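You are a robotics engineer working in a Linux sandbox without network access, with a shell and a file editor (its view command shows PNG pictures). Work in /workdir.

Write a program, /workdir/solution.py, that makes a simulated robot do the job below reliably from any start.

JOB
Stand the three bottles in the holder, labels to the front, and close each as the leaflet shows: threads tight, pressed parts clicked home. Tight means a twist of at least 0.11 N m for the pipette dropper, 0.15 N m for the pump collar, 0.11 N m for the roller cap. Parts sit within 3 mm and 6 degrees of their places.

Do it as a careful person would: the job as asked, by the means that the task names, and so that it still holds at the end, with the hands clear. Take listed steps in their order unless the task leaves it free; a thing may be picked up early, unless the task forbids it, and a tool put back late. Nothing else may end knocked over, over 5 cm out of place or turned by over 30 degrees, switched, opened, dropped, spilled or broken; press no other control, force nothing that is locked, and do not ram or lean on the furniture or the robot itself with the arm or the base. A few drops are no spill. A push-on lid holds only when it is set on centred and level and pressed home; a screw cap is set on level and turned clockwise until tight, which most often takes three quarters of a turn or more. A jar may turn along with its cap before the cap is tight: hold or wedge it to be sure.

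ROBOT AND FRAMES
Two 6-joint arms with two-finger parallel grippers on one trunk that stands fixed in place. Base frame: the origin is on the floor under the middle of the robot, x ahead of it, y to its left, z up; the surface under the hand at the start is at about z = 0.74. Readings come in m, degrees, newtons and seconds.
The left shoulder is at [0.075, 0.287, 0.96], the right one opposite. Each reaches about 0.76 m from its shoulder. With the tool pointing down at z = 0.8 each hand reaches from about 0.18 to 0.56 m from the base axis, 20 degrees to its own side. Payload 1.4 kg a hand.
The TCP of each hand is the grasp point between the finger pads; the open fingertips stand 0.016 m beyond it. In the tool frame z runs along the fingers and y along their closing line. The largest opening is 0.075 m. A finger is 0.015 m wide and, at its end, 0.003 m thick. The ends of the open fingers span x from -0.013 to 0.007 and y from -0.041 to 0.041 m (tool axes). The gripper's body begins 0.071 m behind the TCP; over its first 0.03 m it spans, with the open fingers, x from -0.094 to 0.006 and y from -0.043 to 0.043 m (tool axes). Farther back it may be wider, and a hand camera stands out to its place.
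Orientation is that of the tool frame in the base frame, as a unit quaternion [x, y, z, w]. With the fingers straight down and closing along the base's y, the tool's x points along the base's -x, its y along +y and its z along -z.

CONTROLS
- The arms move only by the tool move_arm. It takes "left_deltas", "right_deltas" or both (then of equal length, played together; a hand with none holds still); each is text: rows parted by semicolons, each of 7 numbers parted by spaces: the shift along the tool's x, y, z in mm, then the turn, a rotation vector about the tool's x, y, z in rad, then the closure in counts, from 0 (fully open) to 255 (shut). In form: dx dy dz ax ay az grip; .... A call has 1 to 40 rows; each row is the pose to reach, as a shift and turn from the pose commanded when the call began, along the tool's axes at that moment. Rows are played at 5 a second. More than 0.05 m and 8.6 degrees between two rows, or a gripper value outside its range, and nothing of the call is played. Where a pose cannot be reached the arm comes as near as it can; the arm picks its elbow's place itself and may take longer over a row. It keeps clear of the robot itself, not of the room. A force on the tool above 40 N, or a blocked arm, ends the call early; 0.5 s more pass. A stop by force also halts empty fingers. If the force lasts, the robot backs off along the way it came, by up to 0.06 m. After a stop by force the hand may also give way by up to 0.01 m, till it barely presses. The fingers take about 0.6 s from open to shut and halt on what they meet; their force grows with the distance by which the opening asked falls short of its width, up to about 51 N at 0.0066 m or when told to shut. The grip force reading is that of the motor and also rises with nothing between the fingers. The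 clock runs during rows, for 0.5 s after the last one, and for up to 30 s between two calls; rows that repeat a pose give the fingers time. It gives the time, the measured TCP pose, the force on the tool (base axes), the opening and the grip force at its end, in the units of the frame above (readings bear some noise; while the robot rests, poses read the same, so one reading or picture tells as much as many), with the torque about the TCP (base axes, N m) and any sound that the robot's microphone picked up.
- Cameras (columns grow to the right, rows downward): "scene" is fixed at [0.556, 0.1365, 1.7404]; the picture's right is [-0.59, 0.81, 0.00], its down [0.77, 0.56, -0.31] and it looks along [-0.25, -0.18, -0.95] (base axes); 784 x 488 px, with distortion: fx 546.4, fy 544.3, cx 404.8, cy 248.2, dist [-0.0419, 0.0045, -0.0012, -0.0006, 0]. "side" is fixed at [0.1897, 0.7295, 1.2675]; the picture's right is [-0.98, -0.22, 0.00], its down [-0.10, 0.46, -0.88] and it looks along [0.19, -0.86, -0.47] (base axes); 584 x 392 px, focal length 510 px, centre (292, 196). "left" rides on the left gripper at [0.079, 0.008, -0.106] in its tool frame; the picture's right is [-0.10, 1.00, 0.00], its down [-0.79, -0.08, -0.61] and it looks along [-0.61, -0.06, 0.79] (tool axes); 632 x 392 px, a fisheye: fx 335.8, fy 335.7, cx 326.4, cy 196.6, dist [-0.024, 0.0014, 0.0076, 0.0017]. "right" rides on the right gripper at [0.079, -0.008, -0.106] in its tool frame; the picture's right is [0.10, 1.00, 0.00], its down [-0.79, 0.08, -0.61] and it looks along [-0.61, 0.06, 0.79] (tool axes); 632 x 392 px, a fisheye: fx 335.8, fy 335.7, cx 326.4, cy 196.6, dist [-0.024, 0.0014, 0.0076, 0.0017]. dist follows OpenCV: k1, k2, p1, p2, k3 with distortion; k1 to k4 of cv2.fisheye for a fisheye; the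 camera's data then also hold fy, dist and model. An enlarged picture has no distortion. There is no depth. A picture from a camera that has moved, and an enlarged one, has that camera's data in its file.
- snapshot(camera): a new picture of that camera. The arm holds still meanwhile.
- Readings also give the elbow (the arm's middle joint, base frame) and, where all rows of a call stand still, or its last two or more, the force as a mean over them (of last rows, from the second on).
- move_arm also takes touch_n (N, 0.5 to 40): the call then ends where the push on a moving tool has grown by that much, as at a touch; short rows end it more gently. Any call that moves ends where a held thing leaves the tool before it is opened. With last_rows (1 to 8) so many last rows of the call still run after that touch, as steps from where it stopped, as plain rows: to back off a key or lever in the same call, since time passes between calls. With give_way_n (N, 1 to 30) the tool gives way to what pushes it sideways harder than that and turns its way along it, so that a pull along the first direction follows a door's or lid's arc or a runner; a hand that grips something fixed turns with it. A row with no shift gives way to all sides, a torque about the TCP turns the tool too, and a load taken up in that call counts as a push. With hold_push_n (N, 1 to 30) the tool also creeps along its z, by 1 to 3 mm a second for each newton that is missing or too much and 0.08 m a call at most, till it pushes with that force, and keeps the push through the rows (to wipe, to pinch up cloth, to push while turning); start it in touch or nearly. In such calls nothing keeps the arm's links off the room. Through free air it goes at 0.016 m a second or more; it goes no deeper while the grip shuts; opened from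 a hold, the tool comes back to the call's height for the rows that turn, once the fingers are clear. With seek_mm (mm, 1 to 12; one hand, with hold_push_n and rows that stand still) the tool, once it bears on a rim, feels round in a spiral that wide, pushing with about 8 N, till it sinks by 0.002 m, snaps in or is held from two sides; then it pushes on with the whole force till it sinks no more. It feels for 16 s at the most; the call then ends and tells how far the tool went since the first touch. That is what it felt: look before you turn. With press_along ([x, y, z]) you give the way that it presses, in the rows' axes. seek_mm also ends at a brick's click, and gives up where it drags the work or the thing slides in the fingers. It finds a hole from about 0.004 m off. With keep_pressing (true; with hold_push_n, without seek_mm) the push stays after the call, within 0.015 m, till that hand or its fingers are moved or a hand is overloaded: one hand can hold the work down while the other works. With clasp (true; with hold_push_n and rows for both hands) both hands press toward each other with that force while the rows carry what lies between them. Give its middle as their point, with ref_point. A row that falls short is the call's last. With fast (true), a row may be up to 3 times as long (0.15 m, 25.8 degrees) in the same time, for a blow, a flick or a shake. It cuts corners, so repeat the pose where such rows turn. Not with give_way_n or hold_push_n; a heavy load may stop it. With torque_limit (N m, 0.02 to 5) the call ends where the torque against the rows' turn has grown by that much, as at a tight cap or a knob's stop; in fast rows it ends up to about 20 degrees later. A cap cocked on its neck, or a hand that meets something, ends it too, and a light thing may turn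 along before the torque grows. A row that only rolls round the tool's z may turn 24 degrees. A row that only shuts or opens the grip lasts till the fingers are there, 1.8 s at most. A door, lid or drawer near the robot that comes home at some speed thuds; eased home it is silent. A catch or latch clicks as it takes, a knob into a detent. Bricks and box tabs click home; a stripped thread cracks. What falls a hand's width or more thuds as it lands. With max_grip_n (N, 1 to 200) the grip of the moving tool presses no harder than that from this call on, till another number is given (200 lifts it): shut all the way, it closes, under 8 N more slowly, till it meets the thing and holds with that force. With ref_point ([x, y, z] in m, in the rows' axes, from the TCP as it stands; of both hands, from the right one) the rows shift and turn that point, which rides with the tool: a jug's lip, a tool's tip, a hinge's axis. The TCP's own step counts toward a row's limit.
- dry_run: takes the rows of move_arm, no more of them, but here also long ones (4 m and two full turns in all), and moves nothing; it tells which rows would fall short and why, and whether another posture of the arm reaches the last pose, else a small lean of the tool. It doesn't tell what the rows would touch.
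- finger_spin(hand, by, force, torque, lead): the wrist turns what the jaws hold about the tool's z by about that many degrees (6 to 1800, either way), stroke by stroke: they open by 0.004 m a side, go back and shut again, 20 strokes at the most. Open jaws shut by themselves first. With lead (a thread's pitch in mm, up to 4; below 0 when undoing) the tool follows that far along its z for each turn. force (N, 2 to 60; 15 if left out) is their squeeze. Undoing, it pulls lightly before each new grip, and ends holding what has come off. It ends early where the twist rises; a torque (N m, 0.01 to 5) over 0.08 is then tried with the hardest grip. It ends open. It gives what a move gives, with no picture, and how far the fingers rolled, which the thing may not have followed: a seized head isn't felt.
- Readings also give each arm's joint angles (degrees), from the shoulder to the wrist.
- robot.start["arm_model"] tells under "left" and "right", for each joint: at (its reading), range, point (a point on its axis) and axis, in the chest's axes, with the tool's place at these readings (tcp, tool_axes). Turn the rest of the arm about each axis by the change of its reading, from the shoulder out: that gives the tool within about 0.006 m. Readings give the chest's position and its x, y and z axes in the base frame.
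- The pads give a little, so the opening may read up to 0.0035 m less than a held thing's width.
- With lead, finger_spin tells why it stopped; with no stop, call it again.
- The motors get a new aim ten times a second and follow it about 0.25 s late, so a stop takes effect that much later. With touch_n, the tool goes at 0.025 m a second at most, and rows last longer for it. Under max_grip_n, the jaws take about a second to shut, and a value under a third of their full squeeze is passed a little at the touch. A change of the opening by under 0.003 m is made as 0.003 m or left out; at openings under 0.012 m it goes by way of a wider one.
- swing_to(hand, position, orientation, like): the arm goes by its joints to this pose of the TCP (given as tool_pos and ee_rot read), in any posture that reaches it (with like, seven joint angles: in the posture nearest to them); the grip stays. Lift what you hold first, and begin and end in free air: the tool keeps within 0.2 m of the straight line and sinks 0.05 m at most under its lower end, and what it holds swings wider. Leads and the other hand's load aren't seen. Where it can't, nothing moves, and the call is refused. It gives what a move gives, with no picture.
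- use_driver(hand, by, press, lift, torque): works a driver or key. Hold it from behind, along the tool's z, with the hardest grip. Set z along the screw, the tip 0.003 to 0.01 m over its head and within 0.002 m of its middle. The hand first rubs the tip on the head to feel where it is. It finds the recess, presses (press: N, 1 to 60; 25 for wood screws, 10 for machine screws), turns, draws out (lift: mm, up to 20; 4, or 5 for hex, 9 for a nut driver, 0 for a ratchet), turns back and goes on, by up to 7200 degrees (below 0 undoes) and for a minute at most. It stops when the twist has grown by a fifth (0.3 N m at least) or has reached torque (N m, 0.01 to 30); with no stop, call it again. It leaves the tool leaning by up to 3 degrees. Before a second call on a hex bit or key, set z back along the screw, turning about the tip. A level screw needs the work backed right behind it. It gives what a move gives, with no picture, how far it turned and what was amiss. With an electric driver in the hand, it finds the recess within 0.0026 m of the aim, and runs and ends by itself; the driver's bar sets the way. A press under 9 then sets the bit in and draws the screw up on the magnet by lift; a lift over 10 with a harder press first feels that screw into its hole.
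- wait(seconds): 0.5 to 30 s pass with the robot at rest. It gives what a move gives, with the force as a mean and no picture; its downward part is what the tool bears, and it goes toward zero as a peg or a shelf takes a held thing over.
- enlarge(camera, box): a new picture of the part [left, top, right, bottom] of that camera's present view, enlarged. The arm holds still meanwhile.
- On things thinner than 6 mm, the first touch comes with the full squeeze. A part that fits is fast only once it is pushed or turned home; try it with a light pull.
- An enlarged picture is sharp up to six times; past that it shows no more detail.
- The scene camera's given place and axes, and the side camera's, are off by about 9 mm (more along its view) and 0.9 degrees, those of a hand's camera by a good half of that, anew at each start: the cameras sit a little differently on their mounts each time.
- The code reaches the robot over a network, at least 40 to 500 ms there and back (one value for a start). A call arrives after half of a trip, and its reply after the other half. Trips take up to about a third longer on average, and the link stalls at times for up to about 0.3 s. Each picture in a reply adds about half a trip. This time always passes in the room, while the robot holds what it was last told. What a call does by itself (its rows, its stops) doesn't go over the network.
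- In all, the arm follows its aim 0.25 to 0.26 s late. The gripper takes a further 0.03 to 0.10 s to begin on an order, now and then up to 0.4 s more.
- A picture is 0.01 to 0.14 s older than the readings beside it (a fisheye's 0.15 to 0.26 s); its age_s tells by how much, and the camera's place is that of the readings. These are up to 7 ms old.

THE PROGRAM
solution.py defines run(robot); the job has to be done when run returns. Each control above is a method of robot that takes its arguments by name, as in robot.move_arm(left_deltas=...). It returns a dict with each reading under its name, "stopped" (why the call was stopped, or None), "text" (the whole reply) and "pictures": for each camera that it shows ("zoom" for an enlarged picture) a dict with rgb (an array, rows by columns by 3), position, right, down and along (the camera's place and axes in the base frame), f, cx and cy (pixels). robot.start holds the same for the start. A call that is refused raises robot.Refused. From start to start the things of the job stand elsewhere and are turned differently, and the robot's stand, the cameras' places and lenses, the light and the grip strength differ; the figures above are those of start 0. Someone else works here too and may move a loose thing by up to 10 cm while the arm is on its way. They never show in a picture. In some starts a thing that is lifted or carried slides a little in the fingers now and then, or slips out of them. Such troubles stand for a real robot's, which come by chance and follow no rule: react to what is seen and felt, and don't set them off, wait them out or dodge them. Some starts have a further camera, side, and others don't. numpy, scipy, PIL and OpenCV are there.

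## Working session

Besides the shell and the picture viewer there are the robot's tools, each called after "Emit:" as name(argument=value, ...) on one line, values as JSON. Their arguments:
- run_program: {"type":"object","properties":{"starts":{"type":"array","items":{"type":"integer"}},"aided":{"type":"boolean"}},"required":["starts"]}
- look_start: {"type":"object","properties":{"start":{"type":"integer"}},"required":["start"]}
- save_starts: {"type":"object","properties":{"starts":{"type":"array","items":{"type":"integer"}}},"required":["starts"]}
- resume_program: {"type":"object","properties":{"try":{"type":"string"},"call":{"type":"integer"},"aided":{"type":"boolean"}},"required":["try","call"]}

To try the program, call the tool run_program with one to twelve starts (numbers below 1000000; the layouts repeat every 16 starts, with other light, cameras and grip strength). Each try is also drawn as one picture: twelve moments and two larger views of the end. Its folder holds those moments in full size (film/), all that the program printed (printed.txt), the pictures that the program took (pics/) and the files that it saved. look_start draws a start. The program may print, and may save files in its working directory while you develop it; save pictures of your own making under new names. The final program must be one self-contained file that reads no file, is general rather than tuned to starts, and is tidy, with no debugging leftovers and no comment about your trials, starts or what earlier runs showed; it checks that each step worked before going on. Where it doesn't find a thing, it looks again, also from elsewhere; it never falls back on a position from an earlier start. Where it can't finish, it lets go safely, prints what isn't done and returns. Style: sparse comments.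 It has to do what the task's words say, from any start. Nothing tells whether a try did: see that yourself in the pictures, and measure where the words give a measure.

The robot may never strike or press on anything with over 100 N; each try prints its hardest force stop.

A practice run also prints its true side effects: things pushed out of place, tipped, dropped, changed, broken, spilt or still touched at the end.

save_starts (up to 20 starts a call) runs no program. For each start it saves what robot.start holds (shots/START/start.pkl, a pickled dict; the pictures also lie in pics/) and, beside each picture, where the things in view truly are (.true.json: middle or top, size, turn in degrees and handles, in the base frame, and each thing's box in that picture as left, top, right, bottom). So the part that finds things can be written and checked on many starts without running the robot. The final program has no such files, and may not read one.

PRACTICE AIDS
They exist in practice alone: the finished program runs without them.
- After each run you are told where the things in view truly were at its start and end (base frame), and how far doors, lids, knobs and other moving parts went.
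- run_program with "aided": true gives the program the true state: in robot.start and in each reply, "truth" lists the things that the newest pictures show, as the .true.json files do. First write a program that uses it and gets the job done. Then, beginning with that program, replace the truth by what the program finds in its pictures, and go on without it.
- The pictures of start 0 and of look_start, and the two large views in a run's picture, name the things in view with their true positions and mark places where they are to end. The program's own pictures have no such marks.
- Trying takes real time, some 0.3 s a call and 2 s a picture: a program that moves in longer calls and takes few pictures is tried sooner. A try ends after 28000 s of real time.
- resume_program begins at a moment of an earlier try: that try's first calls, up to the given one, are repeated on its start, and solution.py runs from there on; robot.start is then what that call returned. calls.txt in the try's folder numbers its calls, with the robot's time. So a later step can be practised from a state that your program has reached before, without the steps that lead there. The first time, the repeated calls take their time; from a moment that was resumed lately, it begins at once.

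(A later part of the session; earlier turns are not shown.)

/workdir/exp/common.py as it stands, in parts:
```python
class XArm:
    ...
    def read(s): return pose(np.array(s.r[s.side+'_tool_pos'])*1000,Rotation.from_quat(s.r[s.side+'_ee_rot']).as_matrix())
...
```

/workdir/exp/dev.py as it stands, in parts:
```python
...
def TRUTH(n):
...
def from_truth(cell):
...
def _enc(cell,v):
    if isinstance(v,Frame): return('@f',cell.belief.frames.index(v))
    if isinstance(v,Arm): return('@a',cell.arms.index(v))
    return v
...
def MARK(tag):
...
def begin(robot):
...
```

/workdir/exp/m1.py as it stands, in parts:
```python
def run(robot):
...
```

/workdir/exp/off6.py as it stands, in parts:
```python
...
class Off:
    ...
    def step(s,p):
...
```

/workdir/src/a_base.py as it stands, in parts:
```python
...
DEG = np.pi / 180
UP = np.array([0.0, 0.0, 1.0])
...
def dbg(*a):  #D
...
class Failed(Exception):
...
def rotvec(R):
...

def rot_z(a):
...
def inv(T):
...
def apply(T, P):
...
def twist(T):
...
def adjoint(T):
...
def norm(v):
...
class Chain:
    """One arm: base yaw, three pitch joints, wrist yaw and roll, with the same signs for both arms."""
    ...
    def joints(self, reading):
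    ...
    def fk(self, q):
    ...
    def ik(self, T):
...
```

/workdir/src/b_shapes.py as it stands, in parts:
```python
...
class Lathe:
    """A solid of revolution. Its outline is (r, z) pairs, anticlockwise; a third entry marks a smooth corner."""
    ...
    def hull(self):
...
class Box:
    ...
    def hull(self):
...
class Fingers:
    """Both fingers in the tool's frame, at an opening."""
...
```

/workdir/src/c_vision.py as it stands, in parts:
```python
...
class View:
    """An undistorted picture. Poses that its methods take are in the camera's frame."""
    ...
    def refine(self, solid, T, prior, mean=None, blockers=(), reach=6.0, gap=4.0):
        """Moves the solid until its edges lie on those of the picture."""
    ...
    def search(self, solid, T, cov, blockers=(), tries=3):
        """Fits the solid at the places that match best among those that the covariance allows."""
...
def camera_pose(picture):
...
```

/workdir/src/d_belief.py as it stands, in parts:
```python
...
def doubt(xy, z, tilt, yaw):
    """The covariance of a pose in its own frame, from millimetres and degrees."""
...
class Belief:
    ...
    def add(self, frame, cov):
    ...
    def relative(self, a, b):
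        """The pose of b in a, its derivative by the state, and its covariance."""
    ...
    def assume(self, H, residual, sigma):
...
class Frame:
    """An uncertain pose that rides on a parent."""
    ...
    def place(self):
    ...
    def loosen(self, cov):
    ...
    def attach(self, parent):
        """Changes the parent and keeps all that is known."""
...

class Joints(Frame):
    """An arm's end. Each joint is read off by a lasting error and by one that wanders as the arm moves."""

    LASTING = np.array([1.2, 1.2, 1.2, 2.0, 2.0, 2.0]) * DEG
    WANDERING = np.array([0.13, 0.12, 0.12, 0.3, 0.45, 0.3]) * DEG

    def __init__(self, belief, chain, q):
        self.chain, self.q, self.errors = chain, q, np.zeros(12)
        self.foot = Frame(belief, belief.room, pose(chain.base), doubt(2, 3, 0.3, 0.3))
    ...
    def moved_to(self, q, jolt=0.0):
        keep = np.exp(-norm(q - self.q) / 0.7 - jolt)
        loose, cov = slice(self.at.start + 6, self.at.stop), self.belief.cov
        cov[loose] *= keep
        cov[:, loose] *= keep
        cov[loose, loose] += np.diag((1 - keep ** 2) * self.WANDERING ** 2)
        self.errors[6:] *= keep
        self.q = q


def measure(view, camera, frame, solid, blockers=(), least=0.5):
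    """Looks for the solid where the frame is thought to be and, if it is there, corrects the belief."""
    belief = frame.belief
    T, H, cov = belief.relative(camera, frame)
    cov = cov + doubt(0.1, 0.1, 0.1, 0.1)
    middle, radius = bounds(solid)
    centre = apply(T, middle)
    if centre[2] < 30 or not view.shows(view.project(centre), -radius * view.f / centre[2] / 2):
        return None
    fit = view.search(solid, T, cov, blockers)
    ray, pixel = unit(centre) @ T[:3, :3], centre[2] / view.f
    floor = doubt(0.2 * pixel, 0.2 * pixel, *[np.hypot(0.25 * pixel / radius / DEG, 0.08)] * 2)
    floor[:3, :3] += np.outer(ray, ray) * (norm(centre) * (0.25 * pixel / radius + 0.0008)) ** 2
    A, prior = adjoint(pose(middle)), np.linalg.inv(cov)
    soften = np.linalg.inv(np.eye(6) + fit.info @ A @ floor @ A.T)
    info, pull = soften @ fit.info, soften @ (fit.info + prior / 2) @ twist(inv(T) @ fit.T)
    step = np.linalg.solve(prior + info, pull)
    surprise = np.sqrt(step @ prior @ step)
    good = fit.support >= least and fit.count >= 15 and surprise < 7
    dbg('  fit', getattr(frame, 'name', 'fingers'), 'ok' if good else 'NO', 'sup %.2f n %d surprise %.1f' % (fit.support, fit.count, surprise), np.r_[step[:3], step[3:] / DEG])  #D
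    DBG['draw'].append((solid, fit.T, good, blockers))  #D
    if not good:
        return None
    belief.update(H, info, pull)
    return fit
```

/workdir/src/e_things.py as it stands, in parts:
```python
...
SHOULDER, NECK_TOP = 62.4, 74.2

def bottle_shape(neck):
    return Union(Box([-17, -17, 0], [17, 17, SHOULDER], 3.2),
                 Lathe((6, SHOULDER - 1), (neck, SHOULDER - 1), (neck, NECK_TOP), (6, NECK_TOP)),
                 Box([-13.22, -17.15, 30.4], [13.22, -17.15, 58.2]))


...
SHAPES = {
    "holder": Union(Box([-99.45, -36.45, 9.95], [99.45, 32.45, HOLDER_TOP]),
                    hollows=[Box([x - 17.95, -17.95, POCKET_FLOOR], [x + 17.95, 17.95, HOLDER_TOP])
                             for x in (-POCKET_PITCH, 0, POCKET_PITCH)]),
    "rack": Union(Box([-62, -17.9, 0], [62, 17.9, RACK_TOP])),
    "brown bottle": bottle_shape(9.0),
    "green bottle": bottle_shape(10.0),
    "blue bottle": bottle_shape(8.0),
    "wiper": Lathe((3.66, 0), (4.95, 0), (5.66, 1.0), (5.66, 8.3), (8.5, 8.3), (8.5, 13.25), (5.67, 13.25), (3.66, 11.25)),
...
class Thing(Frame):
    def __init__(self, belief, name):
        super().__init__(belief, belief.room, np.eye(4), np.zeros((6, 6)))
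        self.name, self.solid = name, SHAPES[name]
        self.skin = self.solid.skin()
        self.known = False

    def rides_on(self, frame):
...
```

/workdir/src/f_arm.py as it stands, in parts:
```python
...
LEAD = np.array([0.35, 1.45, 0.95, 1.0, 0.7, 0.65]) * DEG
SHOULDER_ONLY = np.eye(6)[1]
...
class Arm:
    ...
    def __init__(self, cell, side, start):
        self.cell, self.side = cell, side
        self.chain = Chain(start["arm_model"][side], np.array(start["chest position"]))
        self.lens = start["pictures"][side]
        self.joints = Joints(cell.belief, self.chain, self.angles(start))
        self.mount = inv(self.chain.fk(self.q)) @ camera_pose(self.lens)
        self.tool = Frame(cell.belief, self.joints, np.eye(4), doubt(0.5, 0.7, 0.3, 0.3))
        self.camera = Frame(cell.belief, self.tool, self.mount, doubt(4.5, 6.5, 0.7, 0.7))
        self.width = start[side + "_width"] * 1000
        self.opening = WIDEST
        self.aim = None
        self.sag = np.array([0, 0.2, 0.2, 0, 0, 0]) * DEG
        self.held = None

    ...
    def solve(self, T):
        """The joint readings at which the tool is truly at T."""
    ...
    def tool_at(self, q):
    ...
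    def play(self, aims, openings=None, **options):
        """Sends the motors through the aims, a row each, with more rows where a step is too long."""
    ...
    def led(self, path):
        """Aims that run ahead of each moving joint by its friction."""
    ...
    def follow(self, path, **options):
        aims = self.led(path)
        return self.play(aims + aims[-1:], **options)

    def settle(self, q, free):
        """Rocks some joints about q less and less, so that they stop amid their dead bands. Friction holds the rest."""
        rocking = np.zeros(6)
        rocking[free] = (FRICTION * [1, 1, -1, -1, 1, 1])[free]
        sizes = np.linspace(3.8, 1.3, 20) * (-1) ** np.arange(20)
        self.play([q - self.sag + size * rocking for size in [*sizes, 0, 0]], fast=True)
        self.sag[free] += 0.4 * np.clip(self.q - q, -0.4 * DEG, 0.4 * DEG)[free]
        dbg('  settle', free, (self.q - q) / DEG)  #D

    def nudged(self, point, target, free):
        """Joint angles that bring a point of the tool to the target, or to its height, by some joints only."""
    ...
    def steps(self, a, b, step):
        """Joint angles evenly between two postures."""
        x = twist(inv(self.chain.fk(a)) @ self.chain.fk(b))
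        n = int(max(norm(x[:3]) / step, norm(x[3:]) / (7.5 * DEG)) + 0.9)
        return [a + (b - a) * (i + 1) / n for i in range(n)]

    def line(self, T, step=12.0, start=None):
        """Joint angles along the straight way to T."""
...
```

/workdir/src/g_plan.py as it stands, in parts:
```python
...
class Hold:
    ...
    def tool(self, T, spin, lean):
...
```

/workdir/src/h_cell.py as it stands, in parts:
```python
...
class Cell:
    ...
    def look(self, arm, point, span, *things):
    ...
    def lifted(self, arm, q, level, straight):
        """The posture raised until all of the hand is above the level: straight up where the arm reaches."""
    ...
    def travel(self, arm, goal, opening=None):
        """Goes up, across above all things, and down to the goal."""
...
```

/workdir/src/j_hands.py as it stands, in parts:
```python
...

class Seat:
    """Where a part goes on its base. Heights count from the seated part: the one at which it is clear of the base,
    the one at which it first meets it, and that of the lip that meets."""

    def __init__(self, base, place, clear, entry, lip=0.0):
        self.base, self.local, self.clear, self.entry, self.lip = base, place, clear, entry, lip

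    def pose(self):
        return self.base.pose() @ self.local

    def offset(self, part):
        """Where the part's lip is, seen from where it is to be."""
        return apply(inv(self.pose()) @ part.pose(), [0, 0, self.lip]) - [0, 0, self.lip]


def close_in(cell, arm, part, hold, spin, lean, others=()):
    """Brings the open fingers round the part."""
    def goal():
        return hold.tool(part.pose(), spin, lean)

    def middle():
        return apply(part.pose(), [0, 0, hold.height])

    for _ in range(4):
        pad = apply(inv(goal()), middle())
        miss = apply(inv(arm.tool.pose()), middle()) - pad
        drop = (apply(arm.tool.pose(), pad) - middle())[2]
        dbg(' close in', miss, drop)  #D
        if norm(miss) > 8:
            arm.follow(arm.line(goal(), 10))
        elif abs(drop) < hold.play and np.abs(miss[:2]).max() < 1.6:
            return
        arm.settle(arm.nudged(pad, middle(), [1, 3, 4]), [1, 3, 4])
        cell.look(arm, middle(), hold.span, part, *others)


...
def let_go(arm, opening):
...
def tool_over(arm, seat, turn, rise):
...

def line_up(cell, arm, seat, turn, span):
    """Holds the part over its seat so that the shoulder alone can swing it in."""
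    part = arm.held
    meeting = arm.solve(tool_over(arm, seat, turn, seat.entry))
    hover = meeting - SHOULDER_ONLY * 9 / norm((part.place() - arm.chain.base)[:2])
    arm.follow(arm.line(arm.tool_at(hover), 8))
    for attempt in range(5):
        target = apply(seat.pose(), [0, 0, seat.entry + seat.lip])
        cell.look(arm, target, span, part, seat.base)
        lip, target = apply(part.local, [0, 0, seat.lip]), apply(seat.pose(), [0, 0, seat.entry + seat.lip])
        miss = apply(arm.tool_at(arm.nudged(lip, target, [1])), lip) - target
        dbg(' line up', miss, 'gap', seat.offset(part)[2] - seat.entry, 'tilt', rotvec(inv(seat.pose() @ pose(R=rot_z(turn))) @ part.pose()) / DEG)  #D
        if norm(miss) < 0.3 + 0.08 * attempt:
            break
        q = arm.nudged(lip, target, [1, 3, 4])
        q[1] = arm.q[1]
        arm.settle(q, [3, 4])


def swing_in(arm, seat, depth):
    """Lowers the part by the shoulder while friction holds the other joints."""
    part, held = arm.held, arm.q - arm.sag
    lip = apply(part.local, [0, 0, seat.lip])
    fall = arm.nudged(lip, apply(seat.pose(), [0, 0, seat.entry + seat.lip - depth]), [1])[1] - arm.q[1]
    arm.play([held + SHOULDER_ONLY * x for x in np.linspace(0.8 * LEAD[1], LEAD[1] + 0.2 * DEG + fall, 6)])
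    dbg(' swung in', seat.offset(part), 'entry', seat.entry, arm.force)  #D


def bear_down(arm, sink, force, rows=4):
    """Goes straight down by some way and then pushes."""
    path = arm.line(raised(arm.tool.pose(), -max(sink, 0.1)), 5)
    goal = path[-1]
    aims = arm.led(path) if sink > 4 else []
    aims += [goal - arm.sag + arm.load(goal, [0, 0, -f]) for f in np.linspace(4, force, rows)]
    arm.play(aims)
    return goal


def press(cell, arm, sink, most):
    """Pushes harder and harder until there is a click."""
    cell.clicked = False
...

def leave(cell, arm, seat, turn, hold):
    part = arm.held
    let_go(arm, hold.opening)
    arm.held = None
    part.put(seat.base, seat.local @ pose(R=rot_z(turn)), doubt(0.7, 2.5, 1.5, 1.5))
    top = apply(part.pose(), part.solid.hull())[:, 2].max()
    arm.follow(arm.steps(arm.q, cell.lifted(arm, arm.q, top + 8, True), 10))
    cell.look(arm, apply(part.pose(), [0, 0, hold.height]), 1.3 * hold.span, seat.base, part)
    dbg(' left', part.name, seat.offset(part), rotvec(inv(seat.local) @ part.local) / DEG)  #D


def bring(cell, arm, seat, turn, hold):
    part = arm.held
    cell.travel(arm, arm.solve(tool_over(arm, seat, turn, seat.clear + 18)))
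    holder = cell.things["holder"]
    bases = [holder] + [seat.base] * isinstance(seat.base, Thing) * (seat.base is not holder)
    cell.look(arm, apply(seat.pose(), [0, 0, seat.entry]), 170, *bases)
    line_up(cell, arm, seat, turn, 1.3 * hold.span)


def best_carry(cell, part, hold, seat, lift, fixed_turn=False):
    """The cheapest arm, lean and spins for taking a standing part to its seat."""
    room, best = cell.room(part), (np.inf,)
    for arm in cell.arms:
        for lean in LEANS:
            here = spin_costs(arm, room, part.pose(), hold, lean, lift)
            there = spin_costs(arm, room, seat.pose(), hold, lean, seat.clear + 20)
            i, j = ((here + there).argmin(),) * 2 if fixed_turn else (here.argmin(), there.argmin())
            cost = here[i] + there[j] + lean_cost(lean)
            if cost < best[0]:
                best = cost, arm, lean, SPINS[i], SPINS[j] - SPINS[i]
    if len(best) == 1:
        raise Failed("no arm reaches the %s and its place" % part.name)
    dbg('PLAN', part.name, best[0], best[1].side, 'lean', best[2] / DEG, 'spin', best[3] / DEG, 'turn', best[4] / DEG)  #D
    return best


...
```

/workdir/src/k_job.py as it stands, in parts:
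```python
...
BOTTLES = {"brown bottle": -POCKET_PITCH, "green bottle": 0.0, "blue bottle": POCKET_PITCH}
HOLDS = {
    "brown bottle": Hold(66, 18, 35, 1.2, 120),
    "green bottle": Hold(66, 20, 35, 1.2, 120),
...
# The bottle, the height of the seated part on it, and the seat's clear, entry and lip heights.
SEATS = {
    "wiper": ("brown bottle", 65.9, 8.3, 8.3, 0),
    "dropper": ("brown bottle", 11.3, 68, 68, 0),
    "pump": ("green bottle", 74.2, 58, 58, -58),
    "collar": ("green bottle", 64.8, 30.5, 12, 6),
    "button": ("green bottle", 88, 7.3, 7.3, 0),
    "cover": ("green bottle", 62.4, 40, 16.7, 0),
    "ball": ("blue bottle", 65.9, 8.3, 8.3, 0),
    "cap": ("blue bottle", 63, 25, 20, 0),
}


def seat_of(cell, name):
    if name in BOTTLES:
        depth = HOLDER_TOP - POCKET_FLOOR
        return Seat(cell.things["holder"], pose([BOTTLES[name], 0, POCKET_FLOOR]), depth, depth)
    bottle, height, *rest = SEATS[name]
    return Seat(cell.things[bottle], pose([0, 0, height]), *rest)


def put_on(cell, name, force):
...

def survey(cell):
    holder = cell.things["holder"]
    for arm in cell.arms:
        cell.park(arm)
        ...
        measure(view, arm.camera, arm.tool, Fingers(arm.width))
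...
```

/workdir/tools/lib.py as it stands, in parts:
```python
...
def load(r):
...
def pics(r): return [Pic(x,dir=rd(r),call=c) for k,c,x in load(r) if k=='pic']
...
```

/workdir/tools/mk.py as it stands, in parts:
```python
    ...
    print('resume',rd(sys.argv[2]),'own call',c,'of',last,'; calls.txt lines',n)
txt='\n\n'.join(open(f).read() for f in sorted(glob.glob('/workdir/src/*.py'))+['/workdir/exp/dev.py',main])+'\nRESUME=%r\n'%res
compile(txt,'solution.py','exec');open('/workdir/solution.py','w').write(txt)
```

View /workdir/v/a.jpg

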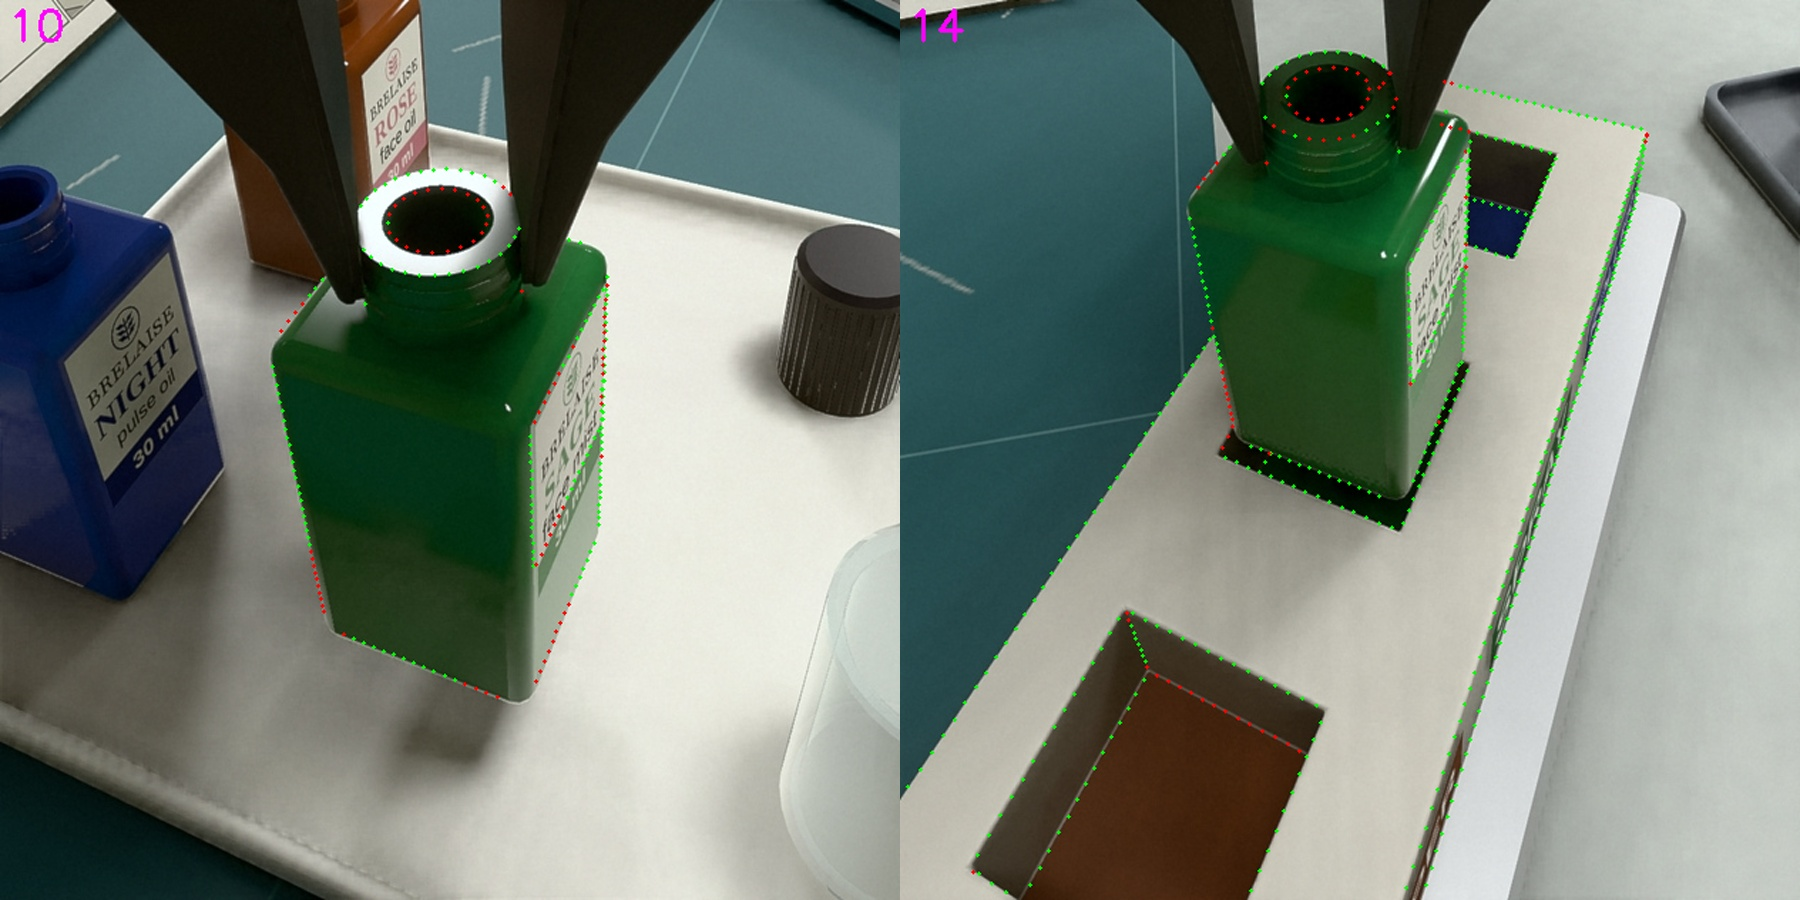

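View /workdir/v/b.jpg

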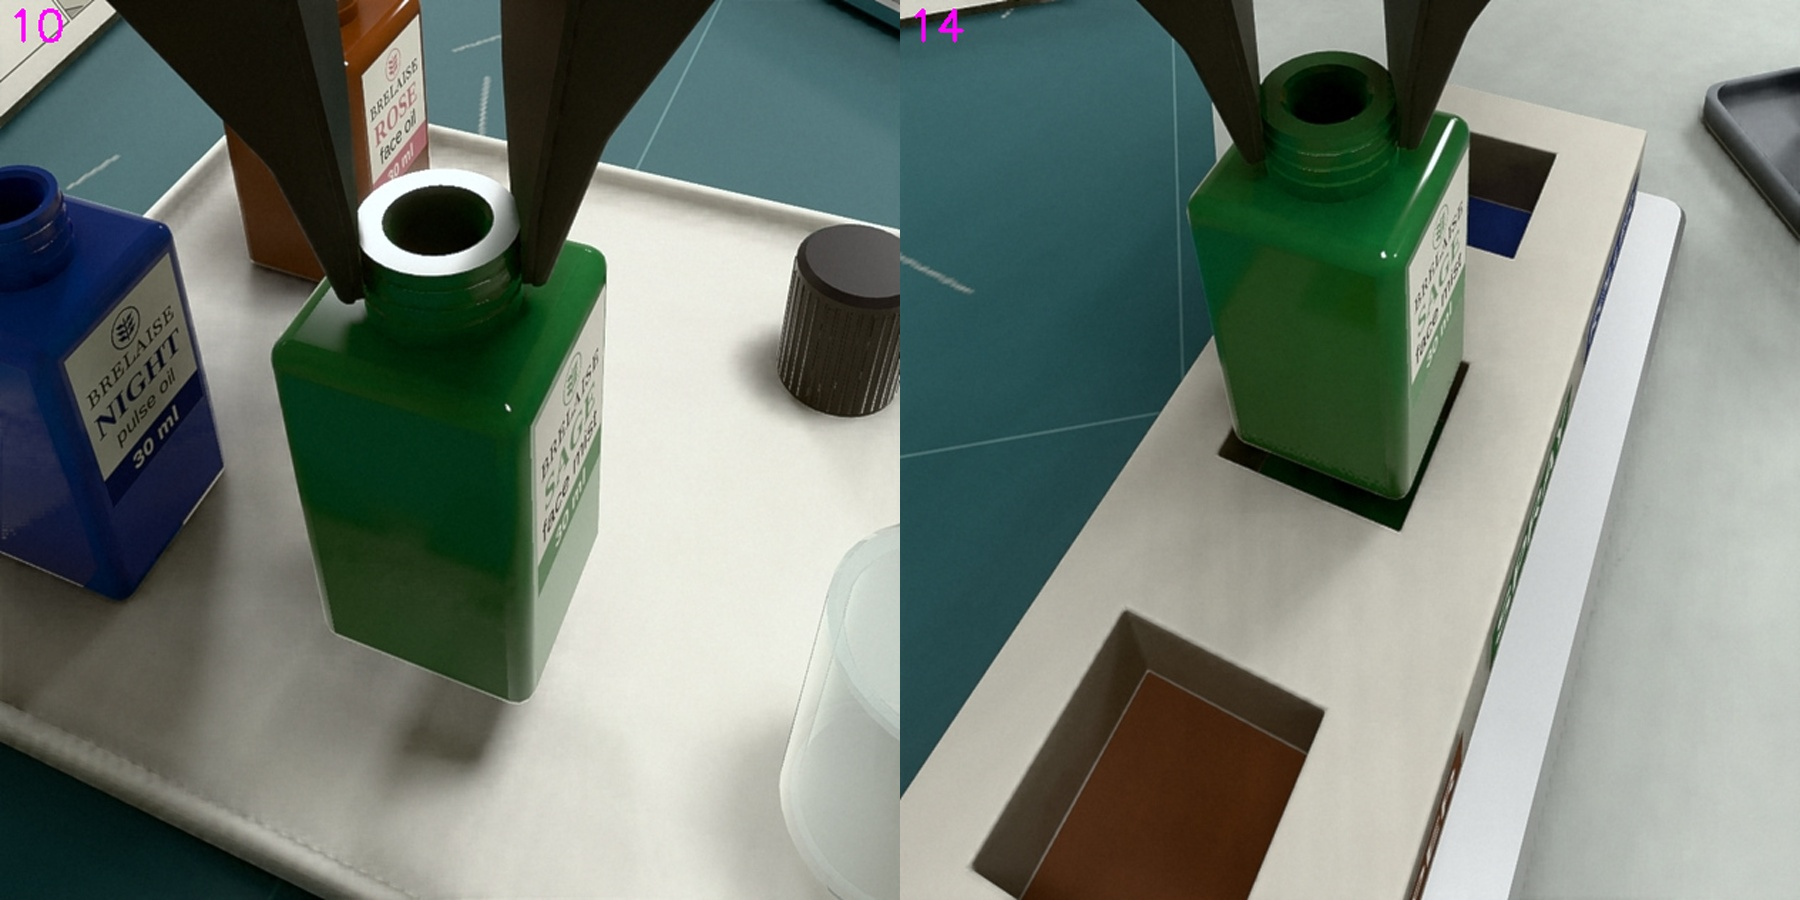

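```bash
cd /workdir && cat > /tmp/s.py <<'E'
import sys; sys.path.insert(0,'/workdir')
from tools.lib import *
src('a','b','c','d','e',g=globals())
L=load('10');st=[x for k,c,x in L if k=='start'][0]
ch=Chain(st['arm_model']['left'],np.array(st['chest position']))
q0=ch.joints(st['left_joint angles']);mount=inv(ch.fk(q0))@camera_pose(st['pictures']['left'])
for k,c,x in L:
    if k=='move' and x[0]=='left' and c>=17: print(c,len(x[1]),'aim',x[1][-1]/DEG,'q',x[2]/DEG,x[3],x[4],x[5])
prev=None
for p in pics('10'):
    f=[f for f in p['fits'] if f[0]=='holder']
    if not f or p['n']<11: continue
    v=View(dict(p,rgb=p['rgb']));n,T,g,bl=f[0];S=lambda n:Fingers(*n[1:]) if isinstance(n,tuple) else SHAPES[n]
    F=v.refine(SHAPES['holder'],T,np.linalg.inv(doubt(5,5,3,3)),blockers=[(S(b),B) for b,B in bl],reach=3)
    cam=inv(F.T);read=camera_pose(p);q=ch.ik(read@inv(mount))
    print(p['n'],p['at'],'q',q/DEG,'age',p.get('age_s'),'sd',np.sqrt(np.diag(np.linalg.inv(F.info)))*[1,1,1,57,57,57])
    if prev:
        dt=twist(inv(prev[0])@cam);dr=twist(inv(prev[1])@read)
        J=np.array([twist(inv(ch.fk(q)@mount)@ch.fk(q+1e-4*np.eye(6)[j])@mount)/1e-4 for j in range(6)]).T
        W=np.diag([1/.25]*3+[1/(.06*DEG)]*3)
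        e=np.linalg.solve((W@J).T@(W@J)+np.eye(6)/(.5*DEG)**2,(W@J).T@W@(dt-dr))
        print('   true',dt*[1,1,1,57,57,57],'read',dr*[1,1,1,57,57,57],'\n   dq',(q-prev[2])/DEG,'joint err',e/DEG)
    prev=cam,read,q
E
python3 /tmp/s.py
```

```text
17 19 aim [ -9.11  27.91  11.13 -47.5  -12.17 -50.52] q [ -8.78  26.89  10.35 -46.51 -11.52 -49.89] [-0.1  0.   2.8] [0.11 0.05 0.06] 32.599999999999994
19 4 aim [ -8.87  30.99  12.91 -51.03 -12.48 -51.14] q [ -8.73  29.69  12.78 -50.6  -11.69 -50.58] [ 0.5 -0.1  2.8] [0.11 0.11 0.09] 32.599999999999994
20 22 aim [ -8.73  29.16  12.58 -50.77 -12.34 -50.58] q [ -8.77  29.51  12.71 -50.79 -12.04 -50.6 ] [ 0.8  0.8 -1.4] [ 0.03 -0.02 -0.03] 32.599999999999994
22 22 aim [ -8.84  28.97  12.52 -50.53 -12.15 -50.49] q [ -8.78  29.11  12.73 -50.61 -11.94 -50.59] [ 2.2 -0.4 -0.1] [ 0.    0.02 -0.04] 32.599999999999994
24 3 aim [ -8.85  28.87  12.45 -50.65 -12.15 -50.5 ] q [ -8.79  29.11  12.72 -50.61 -12.   -50.58] [-0.7  0.8 -0.1] [ 0.02 -0.01 -0.05] 19.2
25 3 aim [ -8.79  25.99  10.02 -46.57 -12.16 -50.58] q [ -8.77  27.39  10.98 -47.51 -11.99 -50.6 ] [ 0.9  0.  -3.6] [ 0.   -0.1  -0.01] 19.099999999999998
27 17 aim [-45.83  58.54 -48.68 -19.07  11.9   41.7 ] q [-45.86  57.47 -47.78 -19.76  11.07  41.08] [-5.7  5.3 -0.9] [-0.08  0.01 -0.15] 19.099999999999998
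29 3 aim [-44.99  54.1  -41.97 -25.94  12.13  42.36] q [-45.38  55.75 -41.7  -25.62  11.19  41.77] [  9.  -11.    0.9] [ 0.05  0.1  -0.09] 19.2
31 22 aim [-45.41  55.54 -41.95 -25.98  11.73  41.77] q [-45.45  55.84 -41.78 -25.71  11.74  41.7 ] [-4.2  4.3 -2.2] [ 0.01 -0.01  0.  ] 19.2
33 6 aim [-45.5   58.18 -42.06 -25.79  11.67  41.74] q [-45.53  56.12 -41.73 -25.74  11.76  41.7 ] [-7.   8.2  2. ] [ 0.02 -0.06  0.03] 19.2
35 7 aim [-45.54  57.85 -36.61 -30.63  11.56  41.74] q [-45.57  54.59 -38.51 -28.11  11.74  41.68] [-0.4  0.  10.6] [ 0.17 -0.06  0.04] 19.2
36 3 aim [-45.57  54.38 -38.71 -28.19  11.64  41.68] q [-45.58  54.49 -38.51 -28.29  11.71  41.68] [ 4.2 -4.2  1.2] [0.07 0.02 0.02] 33.2
11 28 q [-45.89  57.43 -47.81 -19.82  11.08  41.08] age 0.207 sd [0.06 0.05 0.09 0.09 0.06 0.03]
12 30 q [-45.43  55.68 -41.68 -25.81  11.25  41.79] age 0.23 sd [0.06 0.05 0.08 0.08 0.06 0.02]
   true [  0.17 -10.67  11.08  -0.98   0.48  -1.2 ] read [-0.1  -9.62 11.62 -1.35  0.37 -1.55] 
   dq [ 0.47 -1.75  6.13 -5.99  0.17  0.7 ] joint err [-0.07  0.18 -0.09  0.4   0.03 -0.04]
13 32 q [-45.53  55.78 -41.79 -25.77  11.79  41.75] age 0.215 sd [0.07 0.05 0.09 0.08 0.06 0.02]
   true [ 0.01 -0.07  1.94 -0.66  0.32  0.09] read [-0.11 -0.66  0.62 -0.29  0.25  0.36] 
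   dq [-0.1   0.1  -0.11  0.04  0.53 -0.03] joint err [ 0.12 -0.1   0.11 -0.41  0.11  0.05]
14 34 q [-45.56  56.12 -41.82 -25.78  11.79  41.74] age 0.212 sd [0.06 0.05 0.09 0.08 0.06 0.02]
   true [-0.05 -1.07  0.77  0.17  0.05  0.08] read [-0.22 -1.97  1.19  0.23  0.06  0.19] 
   dq [-0.03  0.33 -0.02 -0.01  0.   -0.02] joint err [ 0.04 -0.12 -0.03  0.03 -0.03  0.02]
```

```bash
cd /workdir && cat runs/010_start13/calls.txt | cut -c1-70 | tr '\n' ';' | cut -c1-2200; cat > /tmp/s.py <<'E'
import sys,time,cProfile,pstats; sys.path.insert(0,'/workdir')
from tools.lib import *
src('a','b','c','d','e',g=globals())
S=lambda n:Fingers(*n[1:]) if isinstance(n,tuple) else SHAPES[n]
P=[dict(p,rgb=p['rgb']) for p in pics('10') if p['n']>=11]
def go():
  for p in P:
    t=time.process_time();v=View(p);t1=time.process_time();o=[]
    for n,T,g,bl in p['fits']:
        t2=time.process_time();v.search(S(n),T,doubt(1,1,.5,.5),[(S(b),B) for b,B in bl]);o.append(time.process_time()-t2)
    print(p['n'],t1-t,o)
cProfile.run('go()','/tmp/prof');pstats.Stats('/tmp/prof').sort_stats('cumtime').print_stats(22)
E
python3 /tmp/s.py | cut -c1-150
```

```text
1 0.8 s swing_to;2 4.9 s move_arm;3 5.1 s enlarge;4 6.4 s swing_to;5 10.6 s move_arm;6 10.8 s enlarge;7 16.0 s move_arm;8 16.2 s enlarge;9 19.1 s move_arm;10 19.3 s enlarge;11 24.5 s move_arm;12 28.9 s move_arm;13 29.1 s enlarge;14 32.2 s move_arm;15 32.4 s enlarge;16 37.6 s move_arm;17 42.1 s move_arm;18 42.2 s enlarge;19 44.0 s move_arm;20 49.1 s move_arm;21 49.2 s enlarge;22 54.6 s move_arm;23 54.7 s enlarge;24 56.3 s move_arm;25 57.5 s move_arm;26 57.7 s enlarge;27 62.1 s move_arm;28 62.3 s enlarge;29 64.0 s move_arm;30 64.1 s enlarge;31 69.7 s move_arm;32 69.8 s enlarge;33 72.1 s move_arm;34 72.3 s enlarge;35 74.7 s move_arm;36 76.2 s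 move_arm;
11 0.02606755999999999 [0.20724918999999997]
12 0.0156030840000001 [0.140499696, 0.15412324099999997]
13 0.011085865999999944 [0.14067098599999994, 0.16123769799999987]
14 0.011440485000000056 [0.1348557079999999, 0.15602729999999987]
Mon Dec 28 19:06:03 2026    /tmp/prof

         224439 function calls in 1.160 seconds

   Ordered by: cumulative time
   List reduced from 262 to 22 due to restriction <22>

   ncalls  tottime  percall  cumtime  percall filename:lineno(function)
        1    0.000    0.000    1.160    1.160 {built-in method builtins.exec}
        1    0.001    0.001    1.160    1.160 <string>:1(<module>)
        1    0.001    0.001    1.159    1.159 /tmp/s.py:6(go)
        7    0.002    0.000    1.094    0.156 /workdir/src/c_vision.py:143(search)
       28    0.002    0.000    0.593    0.021 /workdir/src/c_vision.py:59(visible_edges)
        7    0.007    0.001    0.572    0.082 /workdir/src/c_vision.py:92(refine)
       28    0.042    0.001    0.544    0.019 /workdir/src/c_vision.py:50(hidden)
        7    0.075    0.011    0.513    0.073 /workdir/src/c_vision.py:132(match)
      140    0.003    0.000    0.347    0.002 /workdir/src/b_shapes.py:130(inside)
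     4116    0.339    0.000    0.339    0.000 {method 'reduce' of 'numpy.ufunc' objects}
      308    0.079    0.000    0.297    0.001 /workdir/src/b_shapes.py:85(depth)
     1047    0.001    0.000    0.208    0.000 {method 'max' of 'numpy.ndarray' objects}
        7    0.046    0.007    0.162    0.023 /workdir/src/c_vision.py:115(edge_maps)
      224    0.001    0.000    0.118    0.001 /workdir/src/b_shapes.py:91(inside)
      147    0.094    0.001    0.094    0.001 /workdir/src/c_vision.py:30(project)
       49    0.018    0.000    0.094    0.002 /workdir/src/c_vision.py:73(nearest_edges)
       65    0.000    0.000    0.088    0.001 {method 'sum' of 'numpy.ndarray' objects}
      399    0.003    0.000    0.076    0.000 /workdir/src/b_shapes.py:18(bounds)
        4    0.014    0.003    0.063    0.016 /workdir/src/c_vision.py:16(__init__)
       98    0.002    0.000    0.060    0.001 {built-in method builtins.sum}
```

```bash
cd /workdir && python3 - <<'E'
import re
def sub(f,a,b,n=1):
    s=open(f).read();assert s.count(a)>=1,(f,a);open(f,'w').write(s.replace(a,b) if n==0 else s.replace(a,b,n))
f='src/d_belief.py'
sub(f,'''class Joints(Frame):''','''class Size:
    """By what share something looks bigger than its solid. One picture can't tell that from its being nearer."""

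    def __init__(self, belief, sigma):
        self.share = 0.0
        self.at = belief.add(self, np.array([[sigma ** 2]]))

    def correct(self, step):
        self.share += step[0]


class Joints(Frame):''')
sub(f,'''        keep = np.exp(-norm(q - self.q) / 0.7 - jolt)
        loose, cov = slice(self.at.start + 6, self.at.stop), self.belief.cov
        cov[loose] *= keep
''','''        keep = np.exp(-norm(q - self.q) / 0.7 - np.abs(q - self.q) / (8 * DEG) - jolt)
        loose, cov = slice(self.at.start + 6, self.at.stop), self.belief.cov
        cov[loose] *= keep[:, None]
''')
sub(f,'''    T, H, cov = belief.relative(camera, frame)
    cov = cov + doubt(0.1, 0.1, 0.1, 0.1)
''','''    T, H, _ = belief.relative(camera, frame)
    H[:3, frame.size.at] += inv(T)[:3, 3:]
    T[:3, 3] /= 1 + frame.size.share
    cov = H @ belief.cov @ H.T + doubt(0.1, 0.1, 0.1, 0.1)
''')
sub(f,"np.r_[step[:3], step[3:] / DEG])  #D","np.r_[step[:3], step[3:] / DEG], 'size %.2f%%' % (100 * frame.size.share))  #D")
f='src/e_things.py'
sub(f,'''        self.known = False
''','''        self.size = Size(belief, 0.002 if name == "holder" else 0.01)
        self.known = False
''')
sub(f,'''def bottle_shape(neck):''','''def bottle_shape(neck, bore):''')
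sub(f,'''Lathe((6, SHOULDER - 1), (neck, SHOULDER - 1), (neck, NECK_TOP), (6, NECK_TOP))''','''Lathe((bore, SHOULDER - 1), (neck, SHOULDER - 1), (neck, NECK_TOP), (bore, NECK_TOP))''')
sub(f,'bottle_shape(9.0)','bottle_shape(9.0, 6.0)');sub(f,'bottle_shape(10.0)','bottle_shape(10.0, 6.8)');sub(f,'bottle_shape(8.0)','bottle_shape(8.0, 6.0)')
f='src/f_arm.py'
sub(f,'''        self.camera = Frame(''','''        self.tool.size = Size(cell.belief, 0.004)
        self.camera = Frame(''')
sub(f,'''        self.sag[free] +=''','''        self.joints.moved_to(self.q, 0.4 * (rocking != 0))
        self.sag[free] +=''')
sub(f,'''        n = int(max(norm(x[:3]) / step, norm(x[3:]) / (7.5 * DEG)) + 0.9)
''','''        n = int(max(norm(x[:3]) / step, norm(x[3:]) / (7.5 * DEG)) + 0.9)
''')
sub(f,'''        aims = self.led(path)
        return self.play(aims + aims[-1:], **options)''','''        aims = self.led(path)
        if aims:
            self.play(aims + aims[-1:], **options)''')
f='exp/dev.py'
sub(f,"    if isinstance(v,Frame): return","    if isinstance(v,(Frame,Size)): return")
E
sed -n 1,20p src/j_hands.py >/dev/null; python3 - <<'E'
import json,glob
for s in (0,13):
    t=json.load(open(glob.glob('/workdir/shots/%d/pics/*scene*.true.json'%s)[0]))
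    t=t if isinstance(t,list) else t.get('things',t)
    for x in t: print(s,x['name'],[round(1000*v,1) for v in x['size']],{k:v for k,v in x.items() if k not in('name','size','centre','box')})
E
```

```text
0 capping holder [210.0, 90.0, 36.0] {'yaw': -134.0, 'tilt': 0, 'foot_top_z': [0.74, 0.776]}
0 dropper show bottle [34.0, 34.0, 74.0] {'yaw': -86.0, 'tilt': 0, 'foot_top_z': [0.744, 0.818]}
0 spray show bottle [34.0, 34.0, 74.0] {'yaw': -86.0, 'tilt': 0, 'foot_top_z': [0.744, 0.818]}
0 roller show bottle [34.0, 34.0, 74.0] {'yaw': -86.0, 'tilt': 0, 'foot_top_z': [0.744, 0.818]}
0 spray pump [20.0, 20.0, 79.0] {'yaw': -90.0, 'tilt': 0, 'foot_top_z': [0.75, 0.829]}
0 neck wiper [17.0, 17.0, 13.0] {'yaw': -91.0, 'tilt': 0, 'foot_top_z': [0.744, 0.757]}
0 pipette dropper [25.0, 25.0, 99.0] {'yaw': -162.0, 'tilt': 85, 'foot_top_z': [0.736, 0.775]}
0 pump collar [26.0, 26.0, 14.0] {'yaw': -90.0, 'tilt': 0, 'foot_top_z': [0.744, 0.758]}
0 spray button [14.0, 14.0, 14.0] {'yaw': -90.0, 'tilt': 0, 'foot_top_z': [0.744, 0.758]}
0 spray cover [33.0, 33.0, 47.0] {'yaw': -86.0, 'tilt': 0, 'foot_top_z': [0.744, 0.791]}
0 roller ball [15.0, 15.0, 22.0] {'yaw': -90.0, 'tilt': 0, 'foot_top_z': [0.744, 0.766]}
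0 roller cap [24.0, 24.0, 31.0] {'yaw': -86.0, 'tilt': 0, 'foot_top_z': [0.744, 0.775]}
0 closure tray [170.0, 220.0, 68.0] {'yaw': -90.0, 'tilt': 0, 'foot_top_z': [0.74, 0.808]}
0 show bottle tray [170.0, 220.0, 11.0] {'yaw': -86.0, 'tilt': 0, 'foot_top_z': [0.74, 0.751]}
0 show bottle leaflet [420.0, 193.0, 265.0] {'yaw': -98.0, 'tilt': 0, 'foot_top_z': [0.74, 1.005]}
13 capping holder [210.0, 90.0, 36.0] {'yaw': -34.0, 'tilt': 0, 'foot_top_z': [0.74, 0.776]}
13 dropper show bottle [34.0, 34.0, 74.0] {'yaw': -90.0, 'tilt': 0, 'foot_top_z': [0.744, 0.818]}
13 spray show bottle [34.0, 34.0, 74.0] {'yaw': -90.0, 'tilt': 0, 'foot_top_z': [0.744, 0.818]}
13 roller show bottle [34.0, 34.0, 74.0] {'yaw': -90.0, 'tilt': 0, 'foot_top_z': [0.744, 0.818]}
13 spray pump [20.0, 20.0, 79.0] {'yaw': -86.0, 'tilt': 0, 'foot_top_z': [0.75, 0.829]}
13 neck wiper [17.0, 17.0, 13.0] {'yaw': -86.0, 'tilt': 0, 'foot_top_z': [0.744, 0.757]}
13 pipette dropper [25.0, 25.0, 99.0] {'yaw': -32.0, 'tilt': 85, 'foot_top_z': [0.736, 0.775]}
13 pump collar [26.0, 26.0, 14.0] {'yaw': -86.0, 'tilt': 0, 'foot_top_z': [0.744, 0.758]}
13 spray button [14.0, 14.0, 14.0] {'yaw': -86.0, 'tilt': 0, 'foot_top_z': [0.744, 0.758]}
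13 spray cover [33.0, 33.0, 47.0] {'yaw': -90.0, 'tilt': 0, 'foot_top_z': [0.744, 0.791]}
13 roller ball [15.0, 15.0, 22.0] {'yaw': -86.0, 'tilt': 0, 'foot_top_z': [0.744, 0.766]}
13 roller cap [24.0, 24.0, 31.0] {'yaw': -90.0, 'tilt': 0, 'foot_top_z': [0.744, 0.775]}
13 show bottle tray [170.0, 220.0, 11.0] {'yaw': -90.0, 'tilt': 0, 'foot_top_z': [0.74, 0.751]}
13 closure tray [170.0, 220.0, 68.0] {'yaw': -86.0, 'tilt': 0, 'foot_top_z': [0.74, 0.808]}
13 show bottle leaflet [420.0, 193.0, 265.0] {'yaw': -85.0, 'tilt': 0, 'foot_top_z': [0.74, 1.005]}
```

```bash
cd /workdir && python3 - <<'E'
def sub(f,a,b,n=1):
    s=open(f).read();assert s.count(a)>=1,(f,a);open(f,'w').write(s.replace(a,b) if n==0 else s.replace(a,b,n))
def cut(f,a,b,new):
    s=open(f).read();i=s.index(a);j=s.index(b,i) if b else len(s);open(f,'w').write(s[:i]+new+s[j:])
f='src/j_hands.py'
cut(f,'class Seat:','def close_in','''class Seat:
    """Where a part goes on its base. Heights count from the seated part: the one at which it is clear of the base,
    the one at which it first meets it, and that of the lip that meets. A snug part goes no farther unless pushed."""

    def __init__(self, base, place, clear, entry, lip=0.0, snug=False):
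        self.base, self.local, self.clear, self.entry, self.lip, self.snug = base, place, clear, entry, lip, snug

    def pose(self):
        return self.base.pose() @ self.local

    def mouth(self):
        return apply(self.pose(), [0, 0, self.entry + self.lip])

    def offset(self, part):
        """Where the part's lip is, seen from where it is to be."""
        return apply(inv(self.pose()) @ part.pose(), [0, 0, self.lip]) - [0, 0, self.lip]

    def assume_height(self, part, height, sigma):
        T, H, _ = part.belief.relative(self.base, part)
        H = T[2:3, :3] @ adjoint(pose([0, 0, -self.lip]))[:3] @ H
        part.belief.assume(H, [height - self.offset(part)[2]], [sigma])


''')
cut(f,'def line_up','def bear_down','''def line_up(cell, arm, seat, turn, span):
    """Holds the part over its seat so that the shoulder alone can swing it in."""
    part = arm.held
    gap = max(11, seat.clear - seat.entry + 6)
    meeting = arm.solve(tool_over(arm, seat, turn, seat.entry))
    hover = meeting - SHOULDER_ONLY * gap / norm((part.place() - arm.chain.base)[:2])
    arm.follow(arm.line(arm.tool_at(hover), 8))
    for attempt in range(5):
        if attempt or seat.offset(part)[2] < seat.entry + gap - 6:
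            lip = apply(part.local, [0, 0, seat.lip])
            q = arm.nudged(lip, seat.mouth(), [1, 3, 4])
            low = seat.offset(part)[2] < seat.entry + gap - 6
            q[1] = q[1] + hover[1] - meeting[1] if low else arm.q[1]
            arm.settle(q, [1, 3, 4] if low else [3, 4])
        cell.look(arm, seat.mouth() + gap / 2 * UP, span, part, seat.base)
        lip = apply(part.local, [0, 0, seat.lip])
        miss = apply(arm.tool_at(arm.nudged(lip, seat.mouth(), [1])), lip) - seat.mouth()
        dbg(' line up', miss, 'gap', seat.offset(part)[2] - seat.entry, 'tilt', rotvec(inv(seat.pose() @ pose(R=rot_z(turn))) @ part.pose()) / DEG, TRUTH(part.name), TRUTH(seat.base.name))  #D
        if norm(miss) < 0.3 + 0.08 * attempt:
            break


def swing_in(arm, seat, depth):
    """Lowers the part by the shoulder while friction holds the other joints."""
    held = arm.q - arm.sag
    lip = apply(arm.held.local, [0, 0, seat.lip])
    fall = arm.nudged(lip, seat.mouth() - depth * UP, [1])[1] - arm.q[1]
    rows = 4 + int(fall / (0.8 * DEG))
    arm.play([held + SHOULDER_ONLY * x for x in np.linspace(LEAD[1], LEAD[1] + 0.2 * DEG + fall, rows)])
    dbg(' swung in', seat.offset(arm.held), 'entry', seat.entry, arm.force, 'lag', (arm.aim - arm.q) / DEG)  #D


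def set_in(cell, arm, seat, turn, span):
    """Gets the part into the mouth of its seat. Where it lands on the rim, that tells how far off it is."""
    part = arm.held
    for _ in range(4):
        line_up(cell, arm, seat, turn, span)
        swing_in(arm, seat, 7)
        cell.look(arm, seat.mouth(), span, part, seat.base)
        dbg(' seen', seat.offset(part), TRUTH(part.name), TRUTH(seat.base.name))  #D
        if seat.offset(part)[2] < seat.entry - 3:
            return
        seat.assume_height(part, seat.entry - 0.3, 0.5)
        dbg(' resting', seat.offset(part), 'size %.2f%%' % (100 * part.size.share))  #D
        if seat.snug and norm(seat.offset(part)[:2]) < 0.8:
            return
    raise Failed("the %s doesn't go in" % part.name)


''')
cut(f,'def leave','def best_carry','''def leave(cell, arm, seat, hold):
    part = arm.held
    part.attach(seat.base)
    let_go(arm, hold.opening)
    arm.held = None
    part.loosen(doubt(0.5, 1.0, 1.0, 1.0))
    top = apply(part.pose(), part.solid.hull())[:, 2].max()
    arm.follow(arm.steps(arm.q, cell.lifted(arm, arm.q, top + 10, True), 10))
    cell.look(arm, apply(part.pose(), [0, 0, hold.height]), 1.3 * hold.span, seat.base, part)
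    dbg(' left', part.name, seat.offset(part), rotvec(inv(seat.local) @ part.local) / DEG)  #D


def bring(cell, arm, seat, turn):
    cell.travel(arm, arm.solve(tool_over(arm, seat, turn, seat.clear + 22)))
    holder = cell.things["holder"]
    cell.look(arm, seat.mouth(), 170, holder, *[seat.base] * (seat.base is not holder))


''')
f='src/k_job.py'
cut(f,'SEATS = {','def seat_of','''SEATS = {
    "wiper": ("brown bottle", 65.9, 8.3, 8.3, 0, True),
    "dropper": ("brown bottle", 11.3, 68, 68, 0),
    "pump": ("green bottle", 74.2, 58, 58, -58),
    "collar": ("green bottle", 64.8, 30.5, 12, 6),
    "button": ("green bottle", 88, 7.3, 7.3, 0, True),
    "cover": ("green bottle", 62.4, 40, 16.7, 0),
    "ball": ("blue bottle", 65.9, 8.3, 8.3, 0, True),
    "cap": ("blue bottle", 63, 25, 20, 0),
}


''')
cut(f,'    bring(cell','def survey','''    bring(cell, arm, seat, turn)
    set_in(cell, arm, seat, turn, 1.3 * hold.span)
    MARK('in ' + name)  #D
    if force:
        press(cell, arm, seat.offset(part)[2], force)
    else:
        bear_down(arm, seat.offset(part)[2], 4, 2)
    dbg(' down', seat.offset(part), arm.force, TRUTH(name), TRUTH(seat.base.name))  #D
    leave(cell, arm, seat, hold)
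    if name in BOTTLES and seat.offset(part)[2] < 3:
        seat.assume_height(part, 0, 0.1)
        dbg(' seated', seat.offset(part), 'size %.2f%%' % (100 * part.size.share))  #D
    dbg(' true', TRUTH(name), TRUTH(seat.base.name))  #D


''')
sub(f,'35, 1.2, 120','35, 2.0, 120',0)
E
cat > exp/m1.py <<'E'
def run(robot):
    c=begin(robot);from_truth(c)
    steps(c,('survey',lambda:survey(c)),*[(n,lambda n=n:put_on(c,n,0)) for n in('green bottle','brown bottle','blue bottle')],('wiper',lambda:put_on(c,'wiper',32)),('ball',lambda:put_on(c,'ball',32)))
E
python3 tools/mk.py exp/m1.py
```

```text
(no output)
```

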